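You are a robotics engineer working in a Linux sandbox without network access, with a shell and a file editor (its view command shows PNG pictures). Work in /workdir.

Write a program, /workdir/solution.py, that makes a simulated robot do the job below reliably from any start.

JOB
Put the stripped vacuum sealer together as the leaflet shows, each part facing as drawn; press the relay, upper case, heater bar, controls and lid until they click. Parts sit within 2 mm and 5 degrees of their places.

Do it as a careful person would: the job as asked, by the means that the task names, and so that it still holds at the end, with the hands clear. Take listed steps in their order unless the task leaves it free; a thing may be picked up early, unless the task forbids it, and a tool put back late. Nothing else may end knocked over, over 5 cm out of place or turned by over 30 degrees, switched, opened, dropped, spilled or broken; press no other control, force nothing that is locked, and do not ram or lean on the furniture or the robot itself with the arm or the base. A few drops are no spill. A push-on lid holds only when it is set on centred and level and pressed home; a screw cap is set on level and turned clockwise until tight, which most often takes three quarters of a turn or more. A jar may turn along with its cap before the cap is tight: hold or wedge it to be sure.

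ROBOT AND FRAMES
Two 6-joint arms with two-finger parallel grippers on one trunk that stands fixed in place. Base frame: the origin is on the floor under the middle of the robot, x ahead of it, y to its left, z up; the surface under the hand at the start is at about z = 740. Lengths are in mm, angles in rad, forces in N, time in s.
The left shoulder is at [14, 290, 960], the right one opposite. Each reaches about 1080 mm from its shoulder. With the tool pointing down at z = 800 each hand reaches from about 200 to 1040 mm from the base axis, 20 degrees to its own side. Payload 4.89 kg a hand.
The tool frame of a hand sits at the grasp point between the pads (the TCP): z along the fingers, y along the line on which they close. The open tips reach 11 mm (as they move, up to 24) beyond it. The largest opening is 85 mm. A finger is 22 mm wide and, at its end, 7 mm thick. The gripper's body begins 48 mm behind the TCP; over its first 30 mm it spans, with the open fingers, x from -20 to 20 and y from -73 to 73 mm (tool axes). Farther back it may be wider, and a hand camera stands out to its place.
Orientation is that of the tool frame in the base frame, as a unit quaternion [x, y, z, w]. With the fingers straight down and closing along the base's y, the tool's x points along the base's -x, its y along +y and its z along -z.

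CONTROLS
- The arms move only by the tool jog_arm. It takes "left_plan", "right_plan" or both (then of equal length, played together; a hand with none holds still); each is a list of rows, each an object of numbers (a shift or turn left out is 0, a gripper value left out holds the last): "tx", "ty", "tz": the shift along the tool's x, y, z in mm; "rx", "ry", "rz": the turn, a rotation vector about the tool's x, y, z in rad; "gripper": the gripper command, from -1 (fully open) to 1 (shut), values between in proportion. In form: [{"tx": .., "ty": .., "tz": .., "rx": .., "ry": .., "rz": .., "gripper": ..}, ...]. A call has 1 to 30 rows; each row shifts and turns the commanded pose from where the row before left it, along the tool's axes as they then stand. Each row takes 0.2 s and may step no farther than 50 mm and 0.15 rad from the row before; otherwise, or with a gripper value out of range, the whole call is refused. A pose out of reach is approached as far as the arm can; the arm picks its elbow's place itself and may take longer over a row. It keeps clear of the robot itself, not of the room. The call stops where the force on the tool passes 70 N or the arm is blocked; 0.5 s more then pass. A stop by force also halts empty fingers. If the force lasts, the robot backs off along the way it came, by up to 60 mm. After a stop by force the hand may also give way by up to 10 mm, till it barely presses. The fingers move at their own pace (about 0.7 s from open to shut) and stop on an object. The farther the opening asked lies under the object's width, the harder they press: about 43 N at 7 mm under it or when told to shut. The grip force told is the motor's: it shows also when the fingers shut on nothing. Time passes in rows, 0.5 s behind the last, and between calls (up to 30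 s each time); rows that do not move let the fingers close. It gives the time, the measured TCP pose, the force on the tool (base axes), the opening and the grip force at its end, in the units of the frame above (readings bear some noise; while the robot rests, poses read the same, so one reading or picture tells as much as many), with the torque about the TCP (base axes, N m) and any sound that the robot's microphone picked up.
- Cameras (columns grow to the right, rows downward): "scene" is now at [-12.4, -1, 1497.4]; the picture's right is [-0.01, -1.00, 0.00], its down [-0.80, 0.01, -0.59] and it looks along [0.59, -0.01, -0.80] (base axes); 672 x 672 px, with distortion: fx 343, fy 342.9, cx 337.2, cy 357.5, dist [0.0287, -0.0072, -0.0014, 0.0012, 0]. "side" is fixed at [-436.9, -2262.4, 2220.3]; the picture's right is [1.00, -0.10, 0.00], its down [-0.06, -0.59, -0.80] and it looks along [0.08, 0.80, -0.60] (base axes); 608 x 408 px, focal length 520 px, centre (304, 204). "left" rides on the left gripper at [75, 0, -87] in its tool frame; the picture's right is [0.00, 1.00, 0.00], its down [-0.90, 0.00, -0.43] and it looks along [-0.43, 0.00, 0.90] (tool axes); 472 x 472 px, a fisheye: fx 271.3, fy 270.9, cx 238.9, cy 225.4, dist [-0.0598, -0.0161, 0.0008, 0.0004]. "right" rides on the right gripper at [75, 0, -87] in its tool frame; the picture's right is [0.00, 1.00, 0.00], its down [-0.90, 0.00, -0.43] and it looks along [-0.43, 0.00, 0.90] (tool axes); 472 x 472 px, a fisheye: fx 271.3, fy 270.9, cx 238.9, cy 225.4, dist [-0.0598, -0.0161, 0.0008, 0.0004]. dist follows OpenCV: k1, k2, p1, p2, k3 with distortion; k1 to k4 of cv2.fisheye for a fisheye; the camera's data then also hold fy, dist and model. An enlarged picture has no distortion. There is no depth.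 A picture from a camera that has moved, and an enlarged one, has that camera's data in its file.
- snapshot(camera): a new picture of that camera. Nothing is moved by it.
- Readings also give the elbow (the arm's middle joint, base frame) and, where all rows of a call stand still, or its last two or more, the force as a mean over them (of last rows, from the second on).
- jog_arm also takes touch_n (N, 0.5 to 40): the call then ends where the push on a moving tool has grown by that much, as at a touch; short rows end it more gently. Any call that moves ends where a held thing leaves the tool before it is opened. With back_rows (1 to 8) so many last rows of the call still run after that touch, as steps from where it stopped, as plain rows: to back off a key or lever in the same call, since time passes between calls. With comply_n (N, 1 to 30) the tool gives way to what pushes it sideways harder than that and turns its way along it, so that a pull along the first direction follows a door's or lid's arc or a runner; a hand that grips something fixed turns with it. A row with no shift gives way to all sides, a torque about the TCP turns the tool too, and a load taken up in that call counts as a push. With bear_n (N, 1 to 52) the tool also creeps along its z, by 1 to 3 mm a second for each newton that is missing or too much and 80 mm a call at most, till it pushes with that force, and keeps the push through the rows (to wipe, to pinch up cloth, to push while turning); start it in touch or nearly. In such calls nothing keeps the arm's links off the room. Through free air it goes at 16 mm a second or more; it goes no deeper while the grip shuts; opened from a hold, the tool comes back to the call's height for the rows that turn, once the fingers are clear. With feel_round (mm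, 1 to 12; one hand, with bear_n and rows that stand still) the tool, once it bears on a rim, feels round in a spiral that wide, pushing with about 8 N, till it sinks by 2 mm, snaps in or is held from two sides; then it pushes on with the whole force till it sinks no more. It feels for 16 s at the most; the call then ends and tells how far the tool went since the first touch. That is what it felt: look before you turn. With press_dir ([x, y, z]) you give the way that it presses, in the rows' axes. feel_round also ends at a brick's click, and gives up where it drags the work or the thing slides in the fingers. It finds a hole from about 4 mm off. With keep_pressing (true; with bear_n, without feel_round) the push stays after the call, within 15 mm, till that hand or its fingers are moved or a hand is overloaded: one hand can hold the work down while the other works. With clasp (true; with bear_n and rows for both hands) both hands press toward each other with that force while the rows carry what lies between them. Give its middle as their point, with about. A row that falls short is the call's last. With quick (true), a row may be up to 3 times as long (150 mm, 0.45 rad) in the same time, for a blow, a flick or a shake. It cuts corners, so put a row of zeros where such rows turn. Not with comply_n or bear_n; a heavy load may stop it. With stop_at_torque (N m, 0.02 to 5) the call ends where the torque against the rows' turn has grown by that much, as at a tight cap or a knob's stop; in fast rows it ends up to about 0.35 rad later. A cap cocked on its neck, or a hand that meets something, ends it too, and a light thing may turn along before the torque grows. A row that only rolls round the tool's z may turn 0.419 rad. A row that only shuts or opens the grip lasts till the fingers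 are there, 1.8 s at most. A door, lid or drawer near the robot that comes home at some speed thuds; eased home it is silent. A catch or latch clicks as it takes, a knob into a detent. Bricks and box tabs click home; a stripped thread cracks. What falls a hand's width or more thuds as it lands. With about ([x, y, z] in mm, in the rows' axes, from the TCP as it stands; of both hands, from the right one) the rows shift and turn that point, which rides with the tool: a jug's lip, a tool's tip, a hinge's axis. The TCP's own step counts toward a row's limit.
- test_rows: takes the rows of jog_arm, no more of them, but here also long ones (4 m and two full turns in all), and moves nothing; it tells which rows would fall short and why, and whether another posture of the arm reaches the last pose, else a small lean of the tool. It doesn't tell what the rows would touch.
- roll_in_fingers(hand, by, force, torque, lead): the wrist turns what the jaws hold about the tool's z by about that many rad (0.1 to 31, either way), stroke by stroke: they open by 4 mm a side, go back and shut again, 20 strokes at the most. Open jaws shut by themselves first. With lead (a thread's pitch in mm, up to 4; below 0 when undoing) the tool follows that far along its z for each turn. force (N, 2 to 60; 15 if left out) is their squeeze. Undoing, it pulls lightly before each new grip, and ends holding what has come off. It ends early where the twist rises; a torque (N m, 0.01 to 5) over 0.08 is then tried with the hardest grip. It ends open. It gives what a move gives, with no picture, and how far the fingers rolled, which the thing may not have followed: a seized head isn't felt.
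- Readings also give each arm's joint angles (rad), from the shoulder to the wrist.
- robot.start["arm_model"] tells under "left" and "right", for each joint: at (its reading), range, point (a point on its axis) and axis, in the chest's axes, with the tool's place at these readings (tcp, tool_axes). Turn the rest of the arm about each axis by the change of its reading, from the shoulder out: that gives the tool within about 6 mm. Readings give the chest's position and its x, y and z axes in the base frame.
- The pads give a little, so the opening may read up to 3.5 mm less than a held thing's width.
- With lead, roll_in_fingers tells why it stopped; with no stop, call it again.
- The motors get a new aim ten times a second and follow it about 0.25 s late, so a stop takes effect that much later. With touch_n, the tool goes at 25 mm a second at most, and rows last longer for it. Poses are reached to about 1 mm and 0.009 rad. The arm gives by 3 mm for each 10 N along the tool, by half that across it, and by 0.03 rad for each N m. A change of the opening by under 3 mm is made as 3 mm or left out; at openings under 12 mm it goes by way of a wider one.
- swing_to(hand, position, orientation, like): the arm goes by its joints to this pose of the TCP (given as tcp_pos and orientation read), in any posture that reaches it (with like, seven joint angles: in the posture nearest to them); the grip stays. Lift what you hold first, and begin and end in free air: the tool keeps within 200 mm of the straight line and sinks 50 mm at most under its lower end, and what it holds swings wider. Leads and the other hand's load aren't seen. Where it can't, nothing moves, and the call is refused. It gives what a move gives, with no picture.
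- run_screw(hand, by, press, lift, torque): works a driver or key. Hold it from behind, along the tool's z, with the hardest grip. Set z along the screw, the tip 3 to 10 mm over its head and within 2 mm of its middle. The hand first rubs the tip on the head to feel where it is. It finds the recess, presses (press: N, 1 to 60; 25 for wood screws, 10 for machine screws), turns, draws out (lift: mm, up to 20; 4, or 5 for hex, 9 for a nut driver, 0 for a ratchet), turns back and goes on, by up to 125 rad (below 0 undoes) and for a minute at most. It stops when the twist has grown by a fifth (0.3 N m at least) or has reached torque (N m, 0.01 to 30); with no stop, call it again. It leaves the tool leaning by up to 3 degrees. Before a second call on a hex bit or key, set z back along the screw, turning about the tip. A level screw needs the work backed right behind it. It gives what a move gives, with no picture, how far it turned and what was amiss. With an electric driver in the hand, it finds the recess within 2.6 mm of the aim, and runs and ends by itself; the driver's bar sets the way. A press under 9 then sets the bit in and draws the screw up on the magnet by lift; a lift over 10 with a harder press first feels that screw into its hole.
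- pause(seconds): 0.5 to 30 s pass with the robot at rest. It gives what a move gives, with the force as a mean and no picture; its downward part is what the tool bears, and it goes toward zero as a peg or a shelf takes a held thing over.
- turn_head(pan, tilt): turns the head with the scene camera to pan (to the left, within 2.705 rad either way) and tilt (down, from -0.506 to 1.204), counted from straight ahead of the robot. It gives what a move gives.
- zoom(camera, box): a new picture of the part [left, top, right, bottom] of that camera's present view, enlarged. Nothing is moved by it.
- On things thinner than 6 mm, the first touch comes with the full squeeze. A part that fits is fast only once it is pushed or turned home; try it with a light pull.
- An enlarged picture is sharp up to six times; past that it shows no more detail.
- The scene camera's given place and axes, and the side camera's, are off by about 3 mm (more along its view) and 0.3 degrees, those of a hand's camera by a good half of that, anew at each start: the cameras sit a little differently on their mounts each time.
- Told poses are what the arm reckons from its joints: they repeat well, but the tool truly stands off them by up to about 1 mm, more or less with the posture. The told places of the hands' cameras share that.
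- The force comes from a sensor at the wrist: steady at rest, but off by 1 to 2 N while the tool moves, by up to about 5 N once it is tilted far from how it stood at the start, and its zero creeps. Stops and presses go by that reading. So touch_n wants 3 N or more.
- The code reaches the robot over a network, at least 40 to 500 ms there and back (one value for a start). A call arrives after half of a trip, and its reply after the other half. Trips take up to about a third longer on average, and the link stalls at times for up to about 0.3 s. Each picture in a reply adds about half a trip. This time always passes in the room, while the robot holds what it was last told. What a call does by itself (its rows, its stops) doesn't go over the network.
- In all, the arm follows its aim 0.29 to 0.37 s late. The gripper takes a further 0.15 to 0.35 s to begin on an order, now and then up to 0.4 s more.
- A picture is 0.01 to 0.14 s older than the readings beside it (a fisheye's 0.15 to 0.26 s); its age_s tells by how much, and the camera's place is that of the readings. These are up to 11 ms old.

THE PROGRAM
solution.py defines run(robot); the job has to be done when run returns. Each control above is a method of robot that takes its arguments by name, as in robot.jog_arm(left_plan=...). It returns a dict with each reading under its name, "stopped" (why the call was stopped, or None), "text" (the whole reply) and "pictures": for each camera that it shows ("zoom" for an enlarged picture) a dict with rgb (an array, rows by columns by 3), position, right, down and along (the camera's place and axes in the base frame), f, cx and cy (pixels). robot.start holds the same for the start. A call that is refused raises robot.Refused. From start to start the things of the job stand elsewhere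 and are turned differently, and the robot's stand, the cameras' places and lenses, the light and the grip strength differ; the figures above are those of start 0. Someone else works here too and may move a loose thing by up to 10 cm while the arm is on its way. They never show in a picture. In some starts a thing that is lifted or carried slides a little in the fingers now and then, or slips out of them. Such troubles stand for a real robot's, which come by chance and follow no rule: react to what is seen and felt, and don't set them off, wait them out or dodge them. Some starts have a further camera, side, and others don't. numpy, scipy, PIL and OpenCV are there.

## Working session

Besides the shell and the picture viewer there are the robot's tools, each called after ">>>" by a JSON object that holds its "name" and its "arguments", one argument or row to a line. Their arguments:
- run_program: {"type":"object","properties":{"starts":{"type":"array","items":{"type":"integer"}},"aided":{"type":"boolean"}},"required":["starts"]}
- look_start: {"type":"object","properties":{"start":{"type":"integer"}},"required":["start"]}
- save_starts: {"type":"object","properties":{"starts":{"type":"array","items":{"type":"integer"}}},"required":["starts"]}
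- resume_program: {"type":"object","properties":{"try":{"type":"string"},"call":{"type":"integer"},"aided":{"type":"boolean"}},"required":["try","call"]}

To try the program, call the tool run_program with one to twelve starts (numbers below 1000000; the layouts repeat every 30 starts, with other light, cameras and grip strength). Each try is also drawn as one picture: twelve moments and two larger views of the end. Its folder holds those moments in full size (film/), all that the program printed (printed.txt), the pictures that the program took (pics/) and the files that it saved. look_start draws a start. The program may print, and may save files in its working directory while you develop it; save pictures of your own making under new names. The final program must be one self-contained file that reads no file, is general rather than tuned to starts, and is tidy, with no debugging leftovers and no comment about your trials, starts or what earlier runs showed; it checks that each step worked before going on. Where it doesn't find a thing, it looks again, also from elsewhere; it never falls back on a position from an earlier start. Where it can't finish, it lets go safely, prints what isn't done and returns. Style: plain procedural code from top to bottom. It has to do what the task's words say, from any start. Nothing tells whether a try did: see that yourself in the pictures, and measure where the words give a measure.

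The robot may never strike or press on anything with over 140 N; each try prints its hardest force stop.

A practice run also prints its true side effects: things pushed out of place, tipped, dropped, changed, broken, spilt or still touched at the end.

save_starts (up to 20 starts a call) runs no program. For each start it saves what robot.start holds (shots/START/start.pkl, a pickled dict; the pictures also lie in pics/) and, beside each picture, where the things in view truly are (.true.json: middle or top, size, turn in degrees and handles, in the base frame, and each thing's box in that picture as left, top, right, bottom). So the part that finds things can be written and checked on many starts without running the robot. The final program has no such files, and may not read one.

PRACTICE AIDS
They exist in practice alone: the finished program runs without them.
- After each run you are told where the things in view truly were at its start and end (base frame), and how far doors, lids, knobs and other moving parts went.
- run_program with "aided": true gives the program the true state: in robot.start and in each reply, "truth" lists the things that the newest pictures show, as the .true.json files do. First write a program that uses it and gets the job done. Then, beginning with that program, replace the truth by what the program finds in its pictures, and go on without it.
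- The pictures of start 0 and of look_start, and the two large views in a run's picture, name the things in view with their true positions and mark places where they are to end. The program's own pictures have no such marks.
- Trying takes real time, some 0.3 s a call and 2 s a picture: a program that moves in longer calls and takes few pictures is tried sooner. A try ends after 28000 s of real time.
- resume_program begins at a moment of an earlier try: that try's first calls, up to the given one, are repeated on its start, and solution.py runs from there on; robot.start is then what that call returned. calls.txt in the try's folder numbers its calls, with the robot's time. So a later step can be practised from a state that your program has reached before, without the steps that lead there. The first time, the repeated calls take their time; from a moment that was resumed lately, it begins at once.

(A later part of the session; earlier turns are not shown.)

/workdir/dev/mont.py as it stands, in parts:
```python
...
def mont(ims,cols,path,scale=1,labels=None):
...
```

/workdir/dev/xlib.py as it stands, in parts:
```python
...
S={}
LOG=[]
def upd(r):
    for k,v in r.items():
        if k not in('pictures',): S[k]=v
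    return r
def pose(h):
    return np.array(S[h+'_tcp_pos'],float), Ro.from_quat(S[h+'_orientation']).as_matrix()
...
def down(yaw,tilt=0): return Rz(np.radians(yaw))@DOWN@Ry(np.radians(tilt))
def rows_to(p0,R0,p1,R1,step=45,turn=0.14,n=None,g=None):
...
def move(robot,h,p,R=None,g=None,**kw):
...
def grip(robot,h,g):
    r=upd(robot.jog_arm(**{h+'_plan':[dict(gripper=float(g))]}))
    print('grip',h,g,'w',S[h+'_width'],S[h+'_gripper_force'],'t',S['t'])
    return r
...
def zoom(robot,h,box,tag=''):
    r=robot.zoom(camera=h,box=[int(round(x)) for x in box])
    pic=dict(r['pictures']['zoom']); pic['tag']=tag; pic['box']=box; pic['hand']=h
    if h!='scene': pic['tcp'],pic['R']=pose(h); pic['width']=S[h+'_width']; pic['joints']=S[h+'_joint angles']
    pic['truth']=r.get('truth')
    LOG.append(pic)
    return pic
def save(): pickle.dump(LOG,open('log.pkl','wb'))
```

View /workdir/start0/pics/000_scene.png

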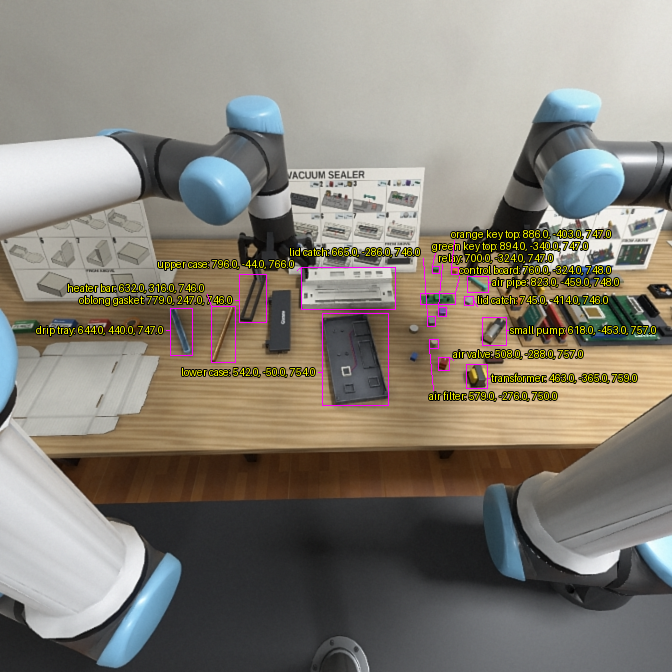

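```bash
cd /workdir && ls runs/002_start0/pics runs/006_start0/pics | head -80; cat dev/mont.py; ls shots/1/pics; python3 -c "
import json
print(json.dumps(json.load(open('shots/1/pics/000_scene.true.json')))[:3000])"
```

```text
runs/002_start0/pics:
000_left.json
000_left.png
000_right.json
000_right.png
000_scene.json
000_scene.png
000_side.json
000_side.png
001_zoom.json
001_zoom.png
003_zoom.json
003_zoom.png
004_zoom.json
004_zoom.png
005_zoom.json
005_zoom.png
006_zoom.json
006_zoom.png
007_zoom.json
007_zoom.png
008_zoom.json
008_zoom.png
009_zoom.json
009_zoom.png
011_zoom.json
011_zoom.png

runs/006_start0/pics:
000_left.json
000_left.png
000_right.json
000_right.png
000_scene.json
000_scene.png
000_side.json
000_side.png
005_scene.json
005_scene.png
009_zoom.json
009_zoom.png
013_zoom.json
013_zoom.png
016_zoom.json
016_zoom.png
022_zoom.json
022_zoom.png
026_zoom.json
026_zoom.png
030_zoom.json
030_zoom.png
045_zoom.json
045_zoom.png
049_zoom.json
049_zoom.png
052_zoom.json
052_zoom.png
056_zoom.json
056_zoom.png
059_zoom.json
059_zoom.png
063_zoom.json
063_zoom.png
066_zoom.json
066_zoom.png
073_zoom.json
073_zoom.png
076_zoom.json
076_zoom.png
080_zoom.json
080_zoom.png
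083_zoom.json
083_zoom.png
087_zoom.json
087_zoom.png
090_zoom.json
090_zoom.png
094_zoom.json
094_zoom.png
100_zoom.json
import sys,pickle,cv2,numpy as np
def mont(ims,cols,path,scale=1,labels=None):
    ims=[cv2.resize(i,None,fx=scale,fy=scale,interpolation=cv2.INTER_AREA) if scale!=1 else i.copy() for i in ims]
    H=max(i.shape[0] for i in ims);W=max(i.shape[1] for i in ims)
    ims=[cv2.copyMakeBorder(i,0,H-i.shape[0],0,W-i.shape[1],cv2.BORDER_CONSTANT) for i in ims]
    if labels:
        for i,l in zip(ims,labels): cv2.putText(i,str(l),(4,14),0,0.45,(255,255,0),1,cv2.LINE_AA)
    while len(ims)%cols: ims.append(np.zeros_like(ims[0]))
    g=np.vstack([np.hstack(ims[i:i+cols]) for i in range(0,len(ims),cols)])
    cv2.imwrite(path,g[...,::-1])
if __name__=='__main__':
    L=pickle.load(open(sys.argv[1],'rb'))
    sel=[(i,p) for i,p in enumerate(L) if any(p['tag'].startswith(t) for t in sys.argv[2].split(','))]
    g=float(sys.argv[5]) if len(sys.argv)>5 else 1
    mont([(255*(p['rgb']/255.)**g).astype(np.uint8) for i,p in sel],int(sys.argv[3]),'/workdir/pics/m.png',float(sys.argv[4]),[f"{i} {p['tag']}" for i,p in sel])
000_left.json
000_left.png
000_left.true.json
000_right.json
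000_right.png
000_right.true.json
000_scene.json
000_scene.png
000_scene.true.json
000_side.json
000_side.png
000_side.true.json
{"time_s": 0.0, "things": [{"name": "lower case", "centre": [504.0, -18.0, 754.0], "size": [280.0, 132.0, 28.0], "yaw": -92.0, "tilt": 0, "foot_top_z": [740.0, 768.0], "box": [290, 380, 402, 430]}, {"name": "transformer", "centre": [432.0, -207.0, 759.0], "size": [46.0, 36.0, 38.0], "yaw": -115.0, "tilt": 0, "foot_top_z": [740.0, 778.0], "box": [411, 417, 435, 440]}, {"name": "small pump", "centre": [426.0, -388.0, 757.0], "size": [84.0, 28.0, 35.0], "yaw": 178.0, "tilt": 0, "foot_top_z": [740.0, 775.0], "box": [486, 414, 510, 450]}, {"name": "air valve", "centre": [372.0, -332.0, 757.0], "size": [22.0, 18.0, 35.0], "yaw": -40.0, "tilt": 0, "foot_top_z": [740.0, 775.0], "box": [473, 444, 488, 459]}, {"name": "air filter", "centre": [723.0, -206.0, 750.0], "size": [18.0, 18.0, 20.0], "yaw": -150.0, "tilt": 0, "foot_top_z": [740.0, 760.0], "box": [404, 341, 411, 349]}, {"name": "air pipe", "centre": [747.0, -418.0, 748.0], "size": [73.0, 13.0, 17.0], "yaw": 94.0, "tilt": 0, "foot_top_z": [740.0, 757.0], "box": [463, 336, 488, 344]}, {"name": "control board", "centre": [796.0, -282.0, 748.0], "size": [100.0, 36.0, 16.0], "yaw": -2.0, "tilt": 0, "foot_top_z": [740.0, 756.0], "box": [420, 320, 436, 342]}, {"name": "drip tray", "centre": [617.0, 370.0, 747.0], "size": [180.0, 16.0, 14.0], "yaw": -21.0, "tilt": 0, "foot_top_z": [740.0, 754.0], "box": [188, 347, 231, 397]}, {"name": "oblong gasket", "centre": [625.0, 282.0, 746.0], "size": [200.0, 36.0, 12.0], "yaw": -1.0, "tilt": 0, "foot_top_z": [740.0, 752.0], "box": [228, 343, 255, 398]}, {"name": "relay", "centre": [671.0, -326.0, 747.0], "size": [20.0, 15.0, 20.0], "yaw": 110.0, "tilt": 90, "foot_top_z":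 [740.0, 755.0], "box": [445, 354, 455, 363]}, {"name": "upper case", "centre": [693.0, -15.0, 766.0], "size": [280.0, 132.0, 52.0], "yaw": -90.0, "tilt": 0, "foot_top_z": [740.0, 792.0], "box": [296, 328, 394, 371]}, {"name": "heater bar", "centre": [526.0, 462.0, 746.0], "size": [200.0, 10.0, 12.0], "yaw": 171.0, "tilt": 0, "foot_top_z": [740.0, 752.0], "box": [146, 367, 187, 430]}, {"name": "lid catch", "centre": [592.0, -292.0, 746.0], "size": [12.0, 24.0, 18.0], "yaw": 82.0, "tilt": 90, "foot_top_z": [740.0, 752.0], "box": [440, 375, 448, 385]}, {"name": "lid catch", "centre": [357.0, -152.0, 746.0], "size": [12.0, 24.0, 18.0], "yaw": 173.0, "tilt": 90, "foot_top_z": [740.0, 752.0], "box": [398, 453, 409, 463]}, {"name": "green key top", "centre": [599.0, -165.0, 747.0], "size": [20.0, 14.0, 14.0], "yaw": 79.0, "tilt": 0, "foot_top_z": [740.0, 754.0], "box": [394, 373, 402, 381]}, {"name": "orange key top", "centre": [524.0, -331.0, 747.0], "size": [20.0, 14.0, 14.0], "yaw": 157.0, "tilt": 0, "foot_top_z": [740.0, 754.0], "box": [460, 395, 467, 404]}]}
```

```bash
cd /workdir && python3 -c "
import cv2,sys
sys.path.insert(0,'dev')
from mont import mont
ims=[cv2.imread(f'runs/002_start0/pics/{n:03d}_zoom.png')[...,::-1] for n in (3,4,5,6,7,8,9,11)]
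mont(ims,4,'pics/m.png',.7,[3,4,5,6,7,8,9,11])
"
```

```text
(no output)
```

View /workdir/pics/m.png

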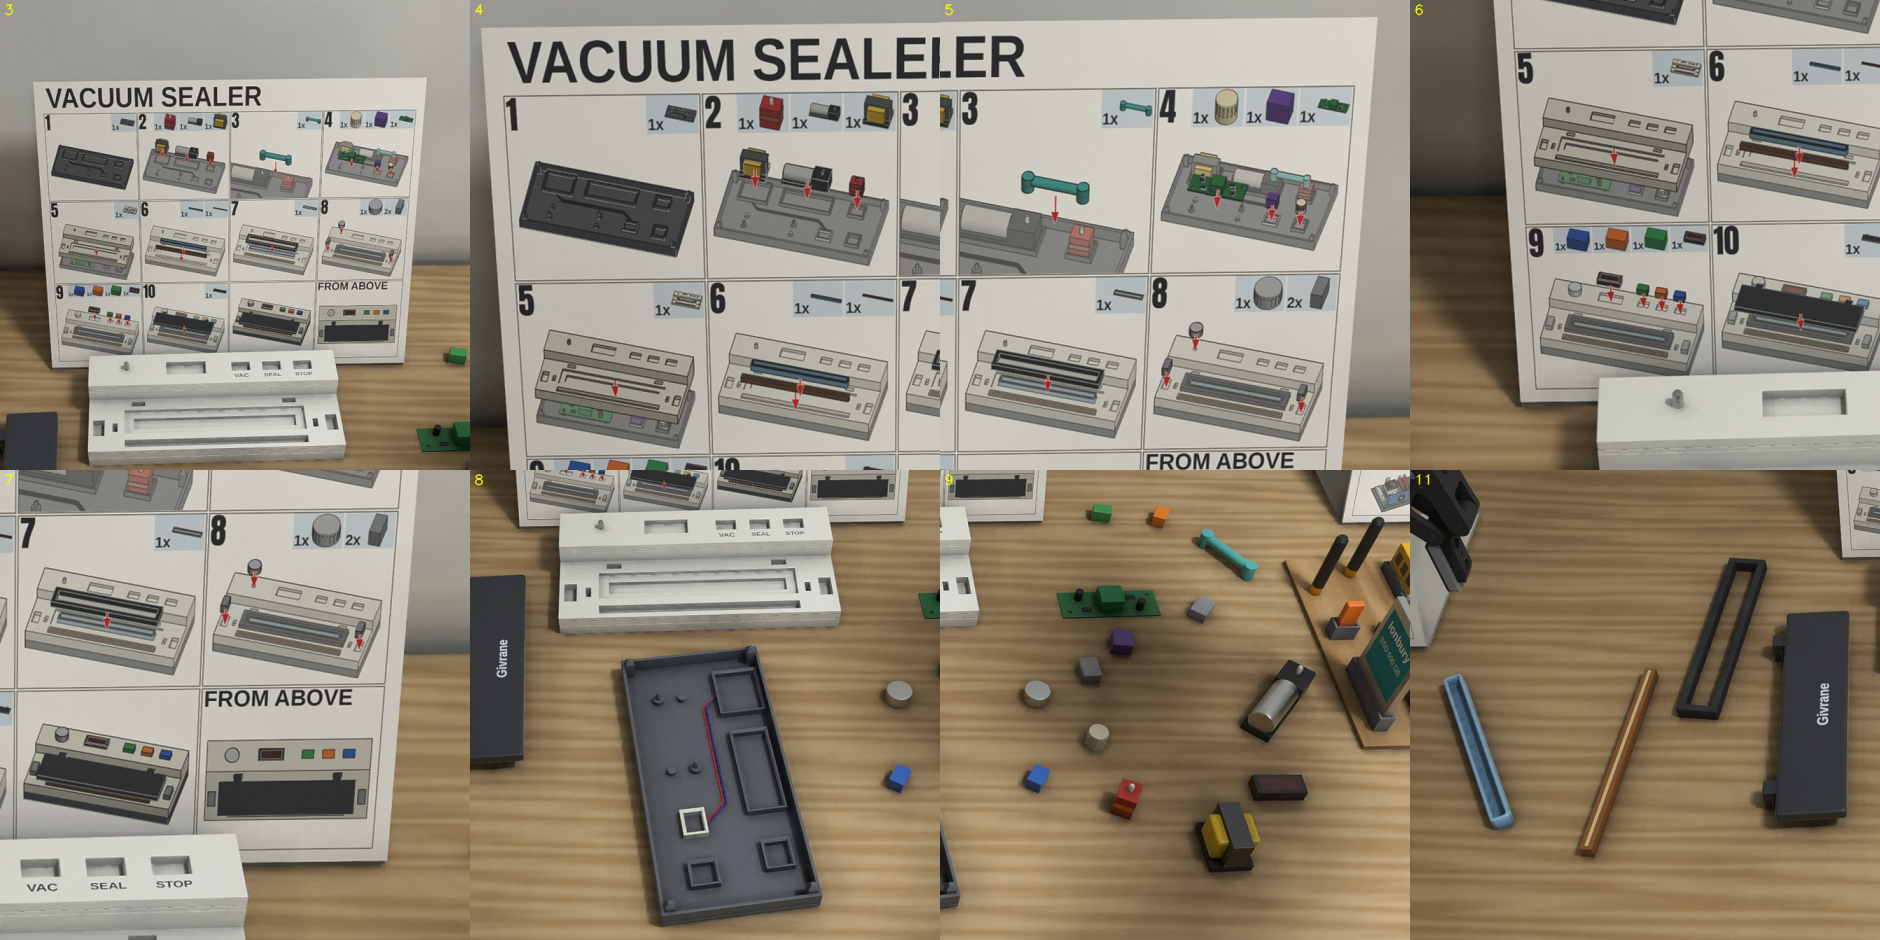

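View /workdir/runs/006_start0/pics/005_scene.png

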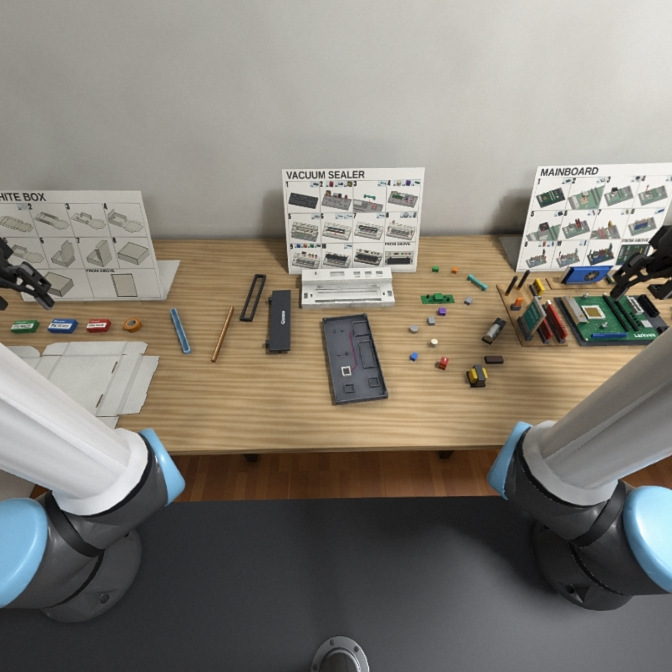

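```bash
cd /workdir && python3 -c "
import pickle,json,numpy as np
np.set_printoptions(precision=3,suppress=True,linewidth=200)
for s in range(10):
    d=pickle.load(open(f'shots/{s}/start.pkl','rb'))
    p=d['pictures']['scene']
    t=json.load(open(f'shots/{s}/pics/000_scene.true.json'))['things']
    print(s,sorted({x['foot_top_z'][0] for x in t}),d['left_tcp_pos'],d['right_tcp_pos'],d['left_orientation'],d['head pan, tilt'],p['position'],p['f'],p['rgb'].shape,list(d['pictures']),[(x['name'][:3],x['centre'][:2],x['yaw']) for x in t if 'case' in x['name']])
print({k:v for k,v in d['pictures']['left'].items() if k!='rgb'})
print({k:v for k,v in d['pictures']['scene'].items() if k!='rgb'})
L=pickle.load(open('runs/006_start0/log.pkl','rb'))
print({k:v for k,v in L[9].items() if k not in('rgb','truth')})
print([k for k in d])
"
```

```text
0 [740.0] [550.5, 106.8, 1022.5] [559.6, -336.4, 1021.7] [0.0, 1.0, 0.0, 0.0] [-0.014, 0.935] [ -12.4   -1.  1497.4] 343.0 (672, 672, 3) ['scene', 'right', 'left', 'side'] [('low', [542.0, -50.0], -173.0), ('upp', [796.0, -44.0], -89.0)]
1 [740.0] [534.7, 168.4, 1037.0] [563.6, -302.8, 1063.7] [0.0, 1.0, 0.0, 0.0] [0.012, 0.845] [  -7.6    0.9 1504.3] 340.7 (672, 672, 3) ['scene', 'right', 'left', 'side'] [('low', [504.0, -18.0], -92.0), ('upp', [693.0, -15.0], -90.0)]
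2 [740.0] [662.4, 388.0, 979.5] [564.1, -244.0, 1067.7] [0.0, 1.0, 0.0, -0.001] [0.161, 0.873] [ -10.    12.3 1502.1] 289.3 (672, 672, 3) ['scene', 'right', 'left', 'side'] [('low', [578.0, 135.0], -90.0), ('upp', [739.0, 151.0], -89.0)]
3 [740.0] [684.3, 144.0, 982.5] [596.7, -346.6, 1005.5] [0.0, 1.0, 0.0, 0.0] [-0.101, 0.843] [  -7.9   -8.  1504.4] 333.8 (672, 672, 3) ['scene', 'right', 'left', 'side'] [('low', [493.0, -84.0], -88.0), ('upp', [688.0, -72.0], -92.0)]
4 [740.0] [549.0, 112.3, 1045.5] [561.7, -355.7, 1036.9] [0.0, 1.0, 0.0, 0.0] [0.007, 0.927] [ -12.     0.5 1498. ] 308.2 (672, 672, 3) ['scene', 'right', 'left', 'side'] [('low', [519.0, -16.0], -91.0), ('upp', [692.0, 2.0], -91.0)]
5 [740.0] [578.2, 165.8, 1045.7] [519.5, -426.6, 1066.2] [0.0, 1.0, 0.0, 0.0] [-0.002, 0.813] [  -6.    -0.2 1506.7] 276.3 (672, 672, 3) ['scene', 'right', 'left', 'side'] [('low', [502.0, 40.0], -100.0), ('upp', [687.0, 49.0], -86.0)]
6 [740.0] [555.6, 72.2, 1073.9] [542.6, -355.3, 1030.9] [0.0, 1.0, 0.0, 0.0] [-0.117, 0.906] [ -11.4   -8.7 1499.5] 279.3 (672, 672, 3) ['scene', 'right', 'left', 'side'] [('low', [453.0, -27.0], 171.0), ('upp', [690.0, -60.0], -91.0)]
7 [740.0] [504.8, 243.9, 1089.9] [531.1, -178.9, 1059.9] [0.0, 1.0, 0.0, 0.0] [0.208, 0.902] [ -12.3   15.6 1499.8] 266.4 (672, 672, 3) ['scene', 'right', 'left', 'side'] [('low', [500.0, 171.0], -7.0), ('upp', [771.0, 139.0], -91.0)]
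8 [740.0] [670.1, 288.2, 1018.7] [661.7, -232.2, 1051.8] [0.0, 1.0, 0.0, 0.0] [0.072, 1.004] [ -16.7    5.  1492.5] 345.9 (672, 672, 3) ['scene', 'right', 'left', 'side'] [('low', [512.0, 51.0], 31.0), ('upp', [793.0, 35.0], -90.0)]
9 [740.0] [551.5, 304.2, 1067.5] [668.2, -233.3, 1064.8] [0.0, 1.0, 0.0, 0.0] [0.127, 1.051] [ -20.1    8.4 1489.3] 351.0 (672, 672, 3) ['scene', 'right', 'left', 'side'] [('low', [543.0, 89.0], -92.0), ('upp', [701.0, 79.0], -91.0)]
{'position': array([ 476.6,  304.9, 1156.4]), 'right': array([-0.002,  1.   , -0.001]), 'down': array([0.902, 0.002, 0.431]), 'along': array([ 0.431, -0.   , -0.902]), 'f': 271.3, 'cx': 238.9, 'cy': 225.4, 'fy': 270.9, 'dist': array([-0.06 , -0.016,  0.001,  0.   ]), 'model': 'fisheye', 'age_s': 0.216}
{'position': array([ -20.1,    8.4, 1489.3]), 'right': array([ 0.127, -0.992,  0.   ]), 'down': array([-0.861, -0.11 , -0.497]), 'along': array([ 0.493,  0.063, -0.868]), 'f': 351.0, 'cx': 337.2, 'cy': 357.5, 'fy': 350.9, 'dist': array([ 0.029, -0.007, -0.001,  0.001,  0.   ]), 'model': 'radial', 'age_s': 0.09}
{'position': array([357.6,  53.1, 922.2]), 'right': array([0.942, 0.337, 0.004]), 'down': array([ 0.241, -0.682,  0.69 ]), 'along': array([ 0.235, -0.649, -0.724]), 'f': 1574.8, 'cx': 232.2, 'cy': 108.3, 'age_s': 0.17, 'tag': 'lowobl', 'box': [np.float64(199.96892087675468), np.float64(207.24540964817515), np.float64(278.9689208767547), np.float64(286.24540964817515)], 'hand': 'right', 'tcp': array([390.1, -39.8, 861.6]), 'R': array([[-0.318,  0.942,  0.11 ],
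       [ 0.895,  0.337, -0.293],
       [-0.313,  0.005, -0.95 ]]), 'width': 85.2, 'joints': [0.73, 0.321, 0.0, 1.974, 2.176, 1.866, 1.974]}
['stopped', 'text', 't', 'left_tcp_pos', 'left_orientation', 'left_contact_force', 'left_wrist_torque', 'left_width', 'left_gripper_force', 'left_joint angles', 'left_elbow', 'right_tcp_pos', 'right_orientation', 'right_contact_force', 'right_wrist_torque', 'right_width', 'right_gripper_force', 'right_joint angles', 'right_elbow', 'chest position', 'chest axes', 'head pan, tilt', 'pictures', 'arm_model']
```

```bash
cd /workdir && python3 -c "
import cv2,sys
sys.path.insert(0,'dev')
from mont import mont
ims=[cv2.imread(f'runs/006_start0/pics/000_{n}.png')[...,::-1] for n in ('left','side')]
import pickle
L=pickle.load(open('runs/006_start0/log.pkl','rb'))
print([(i,p['tag']) for i,p in enumerate(L)])
mont(ims+[L[i]['rgb'] for i in (0,2,len(L)-2,len(L)-1)],3,'pics/m.png',1)
"; ls runs/003_start0/pics runs/003_start0/film; cat runs/006_start0/calls.txt | tail -5
```

```text
[(0, 'pads'), (1, 'pads'), (2, 'pads'), (3, 'pads'), (4, 'pads'), (5, 'pads'), (6, 'lowobl'), (7, 'lowobl'), (8, 'lowobl'), (9, 'lowobl'), (10, 'lowobl'), (11, 'lowobl'), (12, 'lowobl'), (13, 'lowobl'), (14, 'lowobl'), (15, 'lowobl'), (16, 'lowobl'), (17, 'lowobl'), (18, 'lowobl'), (19, 'lowobl'), (20, 'lowobl'), (21, 'lowobl'), (22, 'lowobl'), (23, 'lowobl'), (24, 'lowobl'), (25, 'lowobl'), (26, 'lowobl'), (27, 'upobl'), (28, 'upobl'), (29, 'upobl'), (30, 'upobl'), (31, 'upobl'), (32, 'upobl'), (33, 'upobl'), (34, 'upobl'), (35, 'upobl'), (36, 'upobl'), (37, 'upheld'), (38, 'upheld'), (39, 'under'), (40, 'under'), (41, 'under'), (42, 'lidobl'), (43, 'lidobl'), (44, 'lidheld'), (45, 'lidunder'), (46, 'lidunder'), (47, 'lidunder'), (48, 'lidunder')]
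runs/003_start0/film:
00_0s.png
01_6s.png
02_11s.png
03_19s.png
04_25s.png
05_31s.png
06_43s.png
07_49s.png
08_55s.png
09_61s.png
10_67s.png
11_67s.png

runs/003_start0/pics:
000_left.json
000_left.png
000_right.json
000_right.png
000_scene.json
000_scene.png
000_side.json
000_side.png
013_right.json
013_right.png
020_zoom.json
020_zoom.png
028_zoom.json
028_zoom.png
035_zoom.json
035_zoom.png
043_zoom.json
043_zoom.png
044_zoom.json
044_zoom.png
051_zoom.json
051_zoom.png
052_zoom.json
052_zoom.png
060_zoom.json
060_zoom.png
061_zoom.json
061_zoom.png
196 281.8 s jog_arm
197 284.8 s jog_arm
198 288.2 s jog_arm
199 289.9 s jog_arm
200 291.3 s jog_arm
```

View /workdir/pics/m.png

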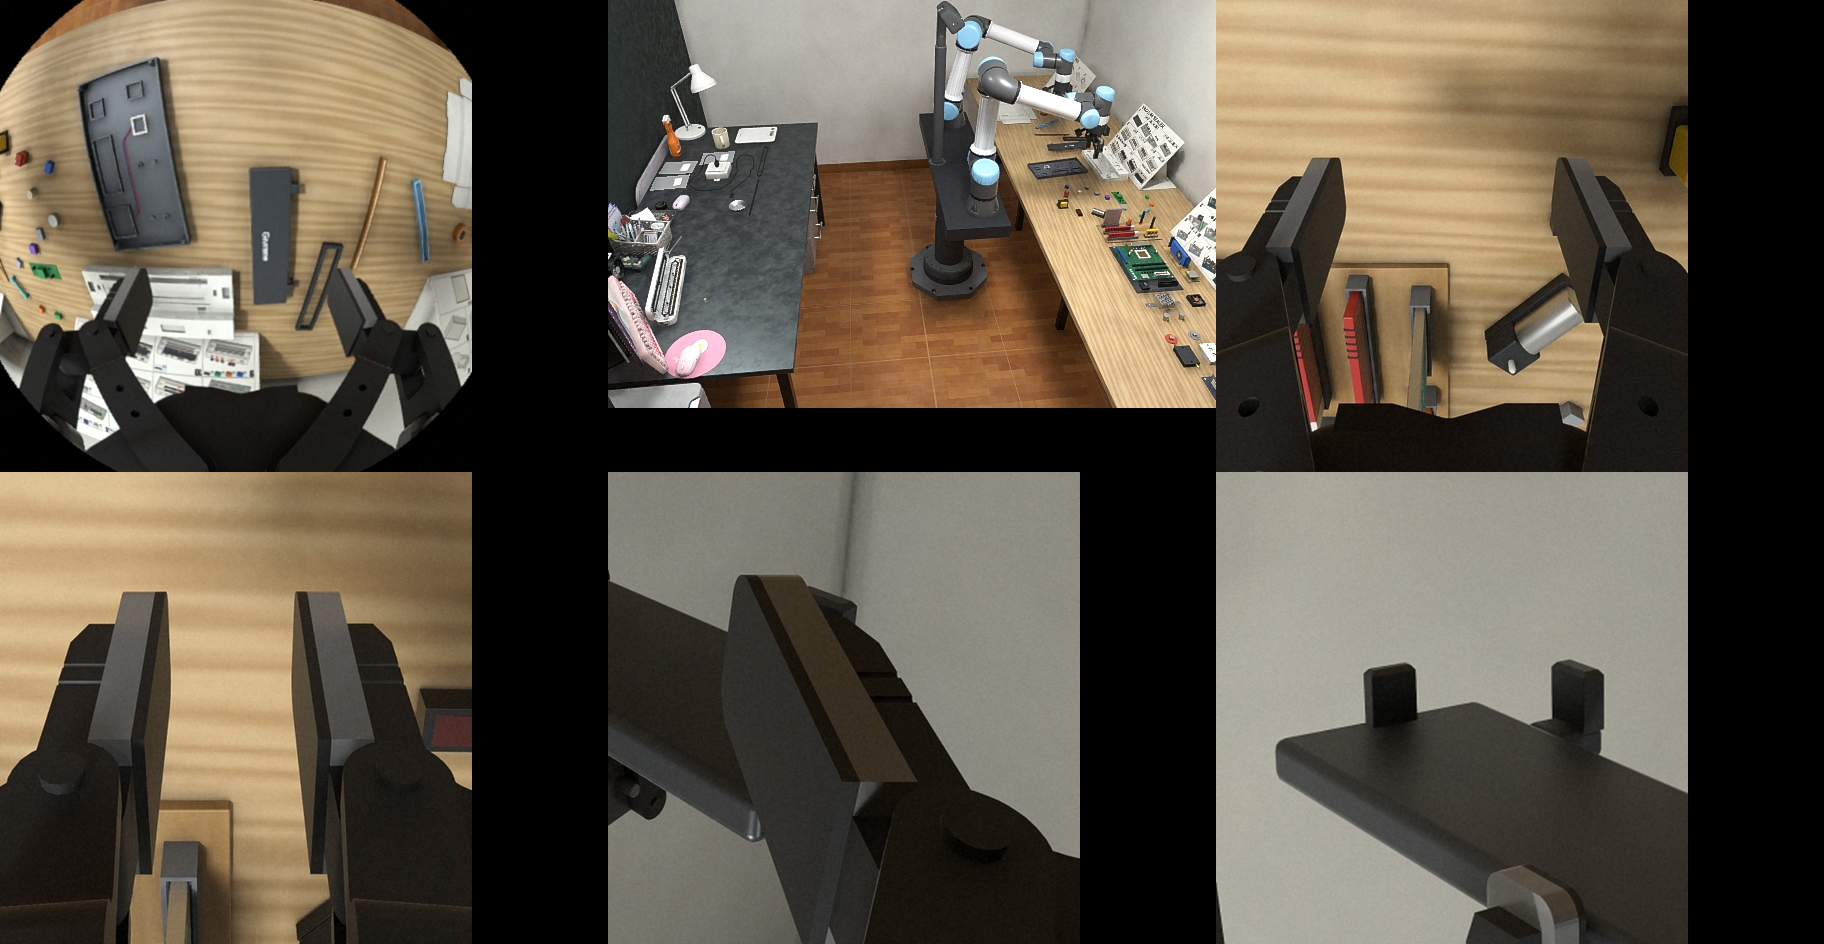

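```bash
cd /workdir && python3 -c "
import pickle,json,numpy as np
d=pickle.load(open(f'shots/0/start.pkl','rb'))
for h in ('left','right'):
    m=d['arm_model'][h]
    print(h,m if not isinstance(m,dict) else '')
    for k,v in m.items():
        if isinstance(v,list) and isinstance(v[0],dict):
            for j in v: print('  ',j)
        else: print('  ',k,v)
d=pickle.load(open(f'shots/5/start.pkl','rb'))
print(d['arm_model']['left'])
for s in range(10):
    d=pickle.load(open(f'shots/{s}/start.pkl','rb'))
    print(d['pictures']['left']['f'],d['pictures']['right']['f'],d['pictures']['right']['cx'],d['pictures']['right']['cy'],d['pictures']['right']['rgb'].shape,d['pictures']['right']['position']-d['right_tcp_pos'],d['pictures']['right']['along'],d['pictures']['left']['position']-d['left_tcp_pos'],d['chest position'])
"; cat dev/e4.py
```

```text
left 
   at [0.33598, 0.2138, 0.0, 1.64323, 1.85738, 1.57045, 0.3365]
   range [[-2.96706, 2.96706], [-1.65806, 1.95477], [0.0, 0.0], [0.03491, 2.86234], [-1.15192, 4.76475], [-2.96706, 2.96706], [-3.05433, 3.05433]]
   point [[60.0, 420.0, 0.0], [14.5, 289.7, 0.0], [14.5, 289.7, 0.0], [142.8, 383.7, 415.3], [497.9, 259.7, 304.6], [456.0, 139.8, 304.6], [550.4, 106.8, 204.6]]
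   axis [[0.0, 0.0, -1.0], [0.3297, 0.9441, 0.0], [0.0, 0.0, 0.0], [0.3297, 0.9441, 0.0], [-0.3297, -0.9441, 0.0], [0.9441, -0.3297, 0.0003], [-0.0001, 0.0005, 1.0]]
   slides [False, False, False, False, False, False, False]
   tcp [550.4, 106.7, 62.6]
   tool_axes [[-1.0, -0.0005, -0.0001], [-0.0005, 1.0, -0.0005], [0.0001, -0.0005, -1.0]]
right 
   at [-0.10175, 0.03752, 0.0, 1.84656, 1.88373, 1.5708, -0.10158]
   range [[-2.96706, 2.96706], [-1.65806, 1.95477], [0.0, 0.0], [0.03491, 2.86234], [-1.15192, 4.76475], [-2.96706, 2.96706], [-3.05433, 3.05433]]
   point [[60.0, -420.0, 0.0], [74.0, -282.7, 0.0], [74.0, -282.7, 0.0], [76.6, -414.7, 424.7], [447.6, -452.6, 303.9], [460.5, -326.2, 303.9], [559.9, -336.4, 203.8]]
   axis [[0.0, 0.0, 1.0], [0.1016, 0.9948, 0.0], [0.0, 0.0, 0.0], [0.1016, 0.9948, 0.0], [-0.1016, -0.9948, 0.0], [-0.9948, 0.1016, 0.0004], [-0.0004, 0.0, -1.0]]
   slides [False, False, False, False, False, False, False]
   tcp [559.9, -336.4, 61.8]
   tool_axes [[-1.0, 0.0002, 0.0004], [0.0002, 1.0, 0.0], [-0.0004, 0.0, -1.0]]
{'at': [0.22183, 0.19007, 0.0, 1.61076, 1.80013, 1.57062, 0.22096], 'range': [[-2.96706, 2.96706], [-1.65806, 1.95477], [0.0, 0.0], [0.03491, 2.86234], [-1.15192, 4.76475], [-2.96706, 2.96706], [-3.05433, 3.05433]], 'point': [[60.0, 420.0, 0.0], [29.6, 285.4, 0.0], [29.6, 285.4, 0.0], [136.8, 395.5, 417.3], [509.1, 311.5, 327.9], [481.2, 187.6, 327.9], [578.6, 165.6, 227.9]], 'axis': [[0.0, 0.0, -1.0], [0.2201, 0.9755, 0.0], [0.0, 0.0, 0.0], [0.2201, 0.9755, 0.0], [-0.2201, -0.9755, 0.0], [0.9755, -0.2201, -0.0008], [0.0008, 0.0, 1.0]], 'slides': [False, False, False, False, False, False, False], 'tcp': [578.5, 165.6, 85.8], 'tool_axes': [[-1.0, 0.0009, 0.0008], [0.0009, 1.0, 0.0], [-0.0008, 0.0, -1.0]]}
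271.3 271.3 238.9 225.4 (472, 472, 3) [-73.8   0.1  87.9] [ 4.287e-01  2.000e-04 -9.035e-01] [-75.  -1.  89.] [0.1, -0.0, 960.0]
271.3 271.3 238.9 225.4 (472, 472, 3) [-74.7   0.4  87.6] [ 4.305e-01 -4.000e-04 -9.026e-01] [-74.4  -0.4  88.7] [0.0, 0.1, 960.1]
271.3 271.3 238.9 225.4 (472, 472, 3) [-76.1   0.5  87.7] [ 0.431  -0.0021 -0.9024] [-75.    0.9  89. ] [-0.1, 0.1, 960.0]
271.3 271.3 238.9 225.4 (472, 472, 3) [-76.2  -0.1  87.7] [ 0.4313 -0.0013 -0.9022] [-75.4   0.8  89. ] [-0.1, -0.2, 959.8]
271.3 271.3 238.9 225.4 (472, 472, 3) [-75.8   0.4  87.8] [ 4.296e-01 -1.000e-04 -9.031e-01] [-75.    1.2  88.6] [0.1, 0.0, 960.0]
271.3 271.3 238.9 225.4 (472, 472, 3) [-75.    0.7  87.2] [ 0.4331  0.0014 -0.9013] [-74.2   0.   88.7] [0.1, 0.0, 959.9]
271.3 271.3 238.9 225.4 (472, 472, 3) [-76.1   0.   87.6] [ 4.303e-01  8.000e-04 -9.027e-01] [-74.9   0.6  88.4] [0.1, 0.0, 959.9]
271.3 271.3 238.9 225.4 (472, 472, 3) [-76.2   0.4  87.6] [ 0.4327 -0.0012 -0.9015] [-75.1   1.1  88.6] [-0.1, 0.1, 960.0]
271.3 271.3 238.9 225.4 (472, 472, 3) [-75.8   0.6  88. ] [ 0.4296  0.0012 -0.903 ] [-74.9   1.   88.8] [0.1, -0.0, 959.9]
271.3 271.3 238.9 225.4 (472, 472, 3) [-76.    0.3  88. ] [ 4.307e-01 -1.000e-04 -9.025e-01] [-74.9   0.7  88.9] [-0.1, 0.1, 960.0]
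def tip(w): return -33.2+np.sqrt(57.5**2-(w/2-5.6)**2)
def G(w): return float(np.clip(1-2*w/85,-1,1))
def view(robot,h,P,yaw,rad,tag,ang=30,dist=190,tilt=0):
    R=down(yaw,tilt); a=np.radians(ang)
    q=np.array([75,0,-88.])+dist*np.array([-np.sin(a),0,np.cos(a)])
    p=np.array(P,float)-R@q
    if p[2]<825: print('low',p); return
    move(robot,h,p,R)
    upd(robot.pause(seconds=0.5))
    return zoom_at(robot,h,P,rad,tag)
def turn(robot,h,yaw):
    p,R=pose(h); y0=np.degrees(np.arctan2(-R[1,0],-R[0,0]))
    for y in np.linspace(y0,yaw,int(abs(yaw-y0)//100)+2)[1:]: move(robot,h,p,down(y))
def at(c,yaw,q): return np.array(c,float)+Rz(np.radians(yaw))@np.array(q,float)
def run(robot):
    upd(robot.start)
    move(robot,'left',[500,620,1000],down(0))
    move(robot,'right',[500,-620,1000],down(0))
    upd(robot.pause(seconds=0.5)); robot.snapshot(camera='scene')
    for h,y in (('right',-520),('left',540)):
        move(robot,h,[400,y,900],down(0))
        for w in (60,40,20):
            grip(robot,h,G(w)); upd(robot.pause(seconds=0.5))
            zoom(robot,h,[130,170,350,390] if w>30 else [170,210,310,350],'pads')
        grip(robot,h,-1)
    h='right'
    move(robot,h,[500,-200,900],down(45))
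    for w in (0.005,0.005,-0.005,-0.005):
        upd(robot.jog_arm(right_plan=[dict(rx=w),{},{}])); print('rot',1000*Ro.from_matrix(pose(h)[1]@down(45).T).as_rotvec())
    c=[542.7,-50.3,740];a=-172.85
    for yaw in (-70,20,110):
        move(robot,h,[500,-100,900]);turn(robot,h,yaw)
        for q in ((-130,56,15),(-130,-56,15),(130,-56,15),(130,56,15),(88,40,8),(48,-25,8),(-10,-22,8)):
            view(robot,h,at(c,a,q),yaw,32,'lowobl',ang=30,dist=250,tilt=-18)
    move(robot,h,[600,-100,920]);turn(robot,h,0)
    c=[797.1,-44.4,740];a=-88.94
    for yaw in (75,-75):
        move(robot,h,[700,-44,920]);turn(robot,h,yaw)
        for q in ((-100,42,44),(-115,-35,22),(-30,42,42),(115,-35,22),(85,10,22)):
            view(robot,h,at(c,a,q),yaw,42,'upobl',ang=28,dist=240,tilt=-10)
    move(robot,h,[700,-44,920]);turn(robot,h,a)
    p=at(c,a,(0,40.5,25+tip(51)))
    grip(robot,h,G(66))
    move(robot,h,p+[0,0,40],down(a)); move(robot,h,p,down(a),touch_n=5,step=5)
    grip(robot,h,G(40)); print(S['text'])
    upd(robot.pause(seconds=0.5)); zoom(robot,h,[90,60,390,360],'upheld')
    move(robot,h,p+[0,0,50],down(a),step=15)
    upd(robot.pause(seconds=1)); print(S['text']); zoom(robot,h,[90,60,390,360],'upheld')
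    move(robot,h,[700,-100,1050],down(a),step=25)
    upd(robot.pause(seconds=0.5)); r=robot.snapshot(camera=h); print([t for t in r['truth'] if 'upper' in t['name']], pose(h))
    R=np.array([[0,0,-1.],[-1,0,0],[0,-1,0]]).T   # x down, z to -y
    R=np.column_stack([[0,0,-1.],np.cross([0,-1.,0],[0,0,-1.]),[0,-1.,0]])
    move(robot,'left',[640,400,1000],down(-90))
    R=down(-90,-80)
    move(robot,'left',[660,130,920],R)
    upd(robot.pause(seconds=0.5)); zoom(robot,'left',[110,30,370,290],'under')
    for q in ((-133,59,0),(-133,-59,0)):
        zoom_at(robot,'left',at(np.array([700,-100,1050])-p+c,a,q),35,'under')
    move(robot,'left',[660,400,1000],down(-90))
    move(robot,h,p+[0,0,30],down(a),step=25)
    move(robot,h,p+[0,0,-3],down(a),touch_n=5,step=3)
    grip(robot,h,G(66)); move(robot,h,p+[0,0,80],down(a)); move(robot,h,[600,-300,1000],down(0))
    h='left'; c=[671.4,153.6,740];a=3.3
    turn(robot,h,0)
    for yaw in (-50,-130):
        move(robot,h,[600,200,900]);turn(robot,h,yaw)
        view(robot,h,at(c,a,(-95,10,12)),yaw,45,'lidobl',ang=28,dist=270,tilt=-22)
    move(robot,h,[600,200,900],down(-90));turn(robot,h,a)
    p=at(c,a,(0,0,10+tip(55)))
    grip(robot,h,G(70))
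    move(robot,h,p+[0,0,40],down(a)); move(robot,h,p,down(a),touch_n=5,step=5)
    grip(robot,h,G(44)); 
    move(robot,h,p+[0,0,40],down(a),step=15)
    upd(robot.pause(seconds=1)); print(S['text']); zoom(robot,h,[90,60,390,360],'lidheld')
    move(robot,h,[620,100,1020],down(a),step=25)
    move(robot,'right',[620,-300,1000],down(90))
    for yaw,pp in ((90,[620,-30,950]),(40,[490,-20,950])):
        move(robot,'right',pp,down(yaw,-80))
        upd(robot.pause(seconds=0.5))
        for q in ((-100,10,8),(100,10,8)): zoom_at(robot,'right',at(np.array([620,100,1020])-p+c,a,q),45,'lidunder')
    move(robot,'right',[500,-300,1000],down(40))
    move(robot,h,p+[0,0,30],down(a),step=25)
    move(robot,h,p+[0,0,-3],down(a),touch_n=5,step=3)
    grip(robot,h,G(70)); move(robot,h,p+[0,0,80],down(a))
    save()
```

```bash
cd /workdir && cat > dev/e5.py <<'E'
def G(w): return float(np.clip(1-2*w/85,-1,1))
def spx(p,P):
    A=np.column_stack([p[k] for k in('right','down','along')]);q=(np.array(P,float)-p['position'])@A
    return cv2.projectPoints(q,np.zeros(3),np.zeros(3),np.array([[p['f'],0,p['cx']],[0,p['fy'],p['cy']],[0,0,1]]),np.array(p['dist']))[0][:,0]
def run(robot):
    upd(robot.start)
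    for h,s in (('left',1),('right',-1)):
        move(robot,h,[420,s*660,1030],down(0))
    upd(robot.turn_head(pan=0,tilt=0.9))
    upd(robot.pause(seconds=0.5)); p=dict(robot.snapshot(camera='scene')['pictures']['scene'],tag='scene');LOG.append(p)
    u=spx(p,[(x,y,740) for x in(230,1080) for y in (-680,720)])
    lo,hi=u.min(0),u.max(0);side=(hi-lo)[0]/4+4;print(lo,hi,side)
    for y in np.linspace(lo[1],hi[1]-side,2):
        for x in np.linspace(lo[0],hi[0]-side,4): zoom(robot,'scene',np.clip([x,y,x+side,y+side],0,672),'tile')
    c=spx(p,[(900,S['left_tcp_pos'][1]*0+1.0*(robot.start['left_tcp_pos'][1]+robot.start['right_tcp_pos'][1])/2+80,880)])[0];s=.29*p['f']
    zoom(robot,'scene',[c[0]-s,c[1]-s,c[0]+s,c[1]+s],'leaflet')
    for h,s in (('left',1),('right',-1)):
        for w,b in ((70,[115,150,365,400]),(24,[165,200,315,350])):
            grip(robot,h,G(w)); upd(robot.pause(seconds=0.5)); zoom(robot,h,b,'pads')
        move(robot,h,[330,s*330,900],down(0))
        for w,b in ((70,[115,150,365,400]),(24,[165,200,315,350])):
            grip(robot,h,G(w)); upd(robot.pause(seconds=0.5)); zoom(robot,h,b,'pads2')
        move(robot,h,[420,s*660,1030],down(0))
    if abs(robot.start['left_tcp_pos'][0]-550.5)<.3:
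        h='right'
        move(robot,h,[520,-100,1100],down(0))
        for R in (down(0,-50),down(-90)):
            move(robot,h,[620,0,1150],R)
            r=robot.test_rows(right_plan=rows_to(*pose(h),np.array([1620,0,1150.]),down(30),n=4));print({k:v for k,v in r.items() if k!='pictures'})
            r=robot.test_rows(right_plan=rows_to(*pose(h),np.array([620,0,1100.]),down(30),n=4));print({k:v for k,v in r.items() if k!='pictures'})
        p=dict(robot.snapshot(camera='scene')['pictures']['scene'],tag='scene2')
        for R,ws in ((down(0,-20),(85,40,14,0)),(down(90),(30,))):
            move(robot,h,[620,0,1150],R)
            for w in ws:
                grip(robot,h,G(w)); upd(robot.pause(seconds=0.5))
                c=spx(p,[np.array([620,0,1150])-R[:,2]*70])[0];s=75
                q=zoom(robot,'scene',[c[0]-s,c[1]-s,c[0]+s,c[1]+s],'grip');q['tcp'],q['R']=pose(h);q['width']=S[h+'_width']
    save()
E
cat dev/xlib.py dev/e5.py > solution.py
```

```text
(no output)
```

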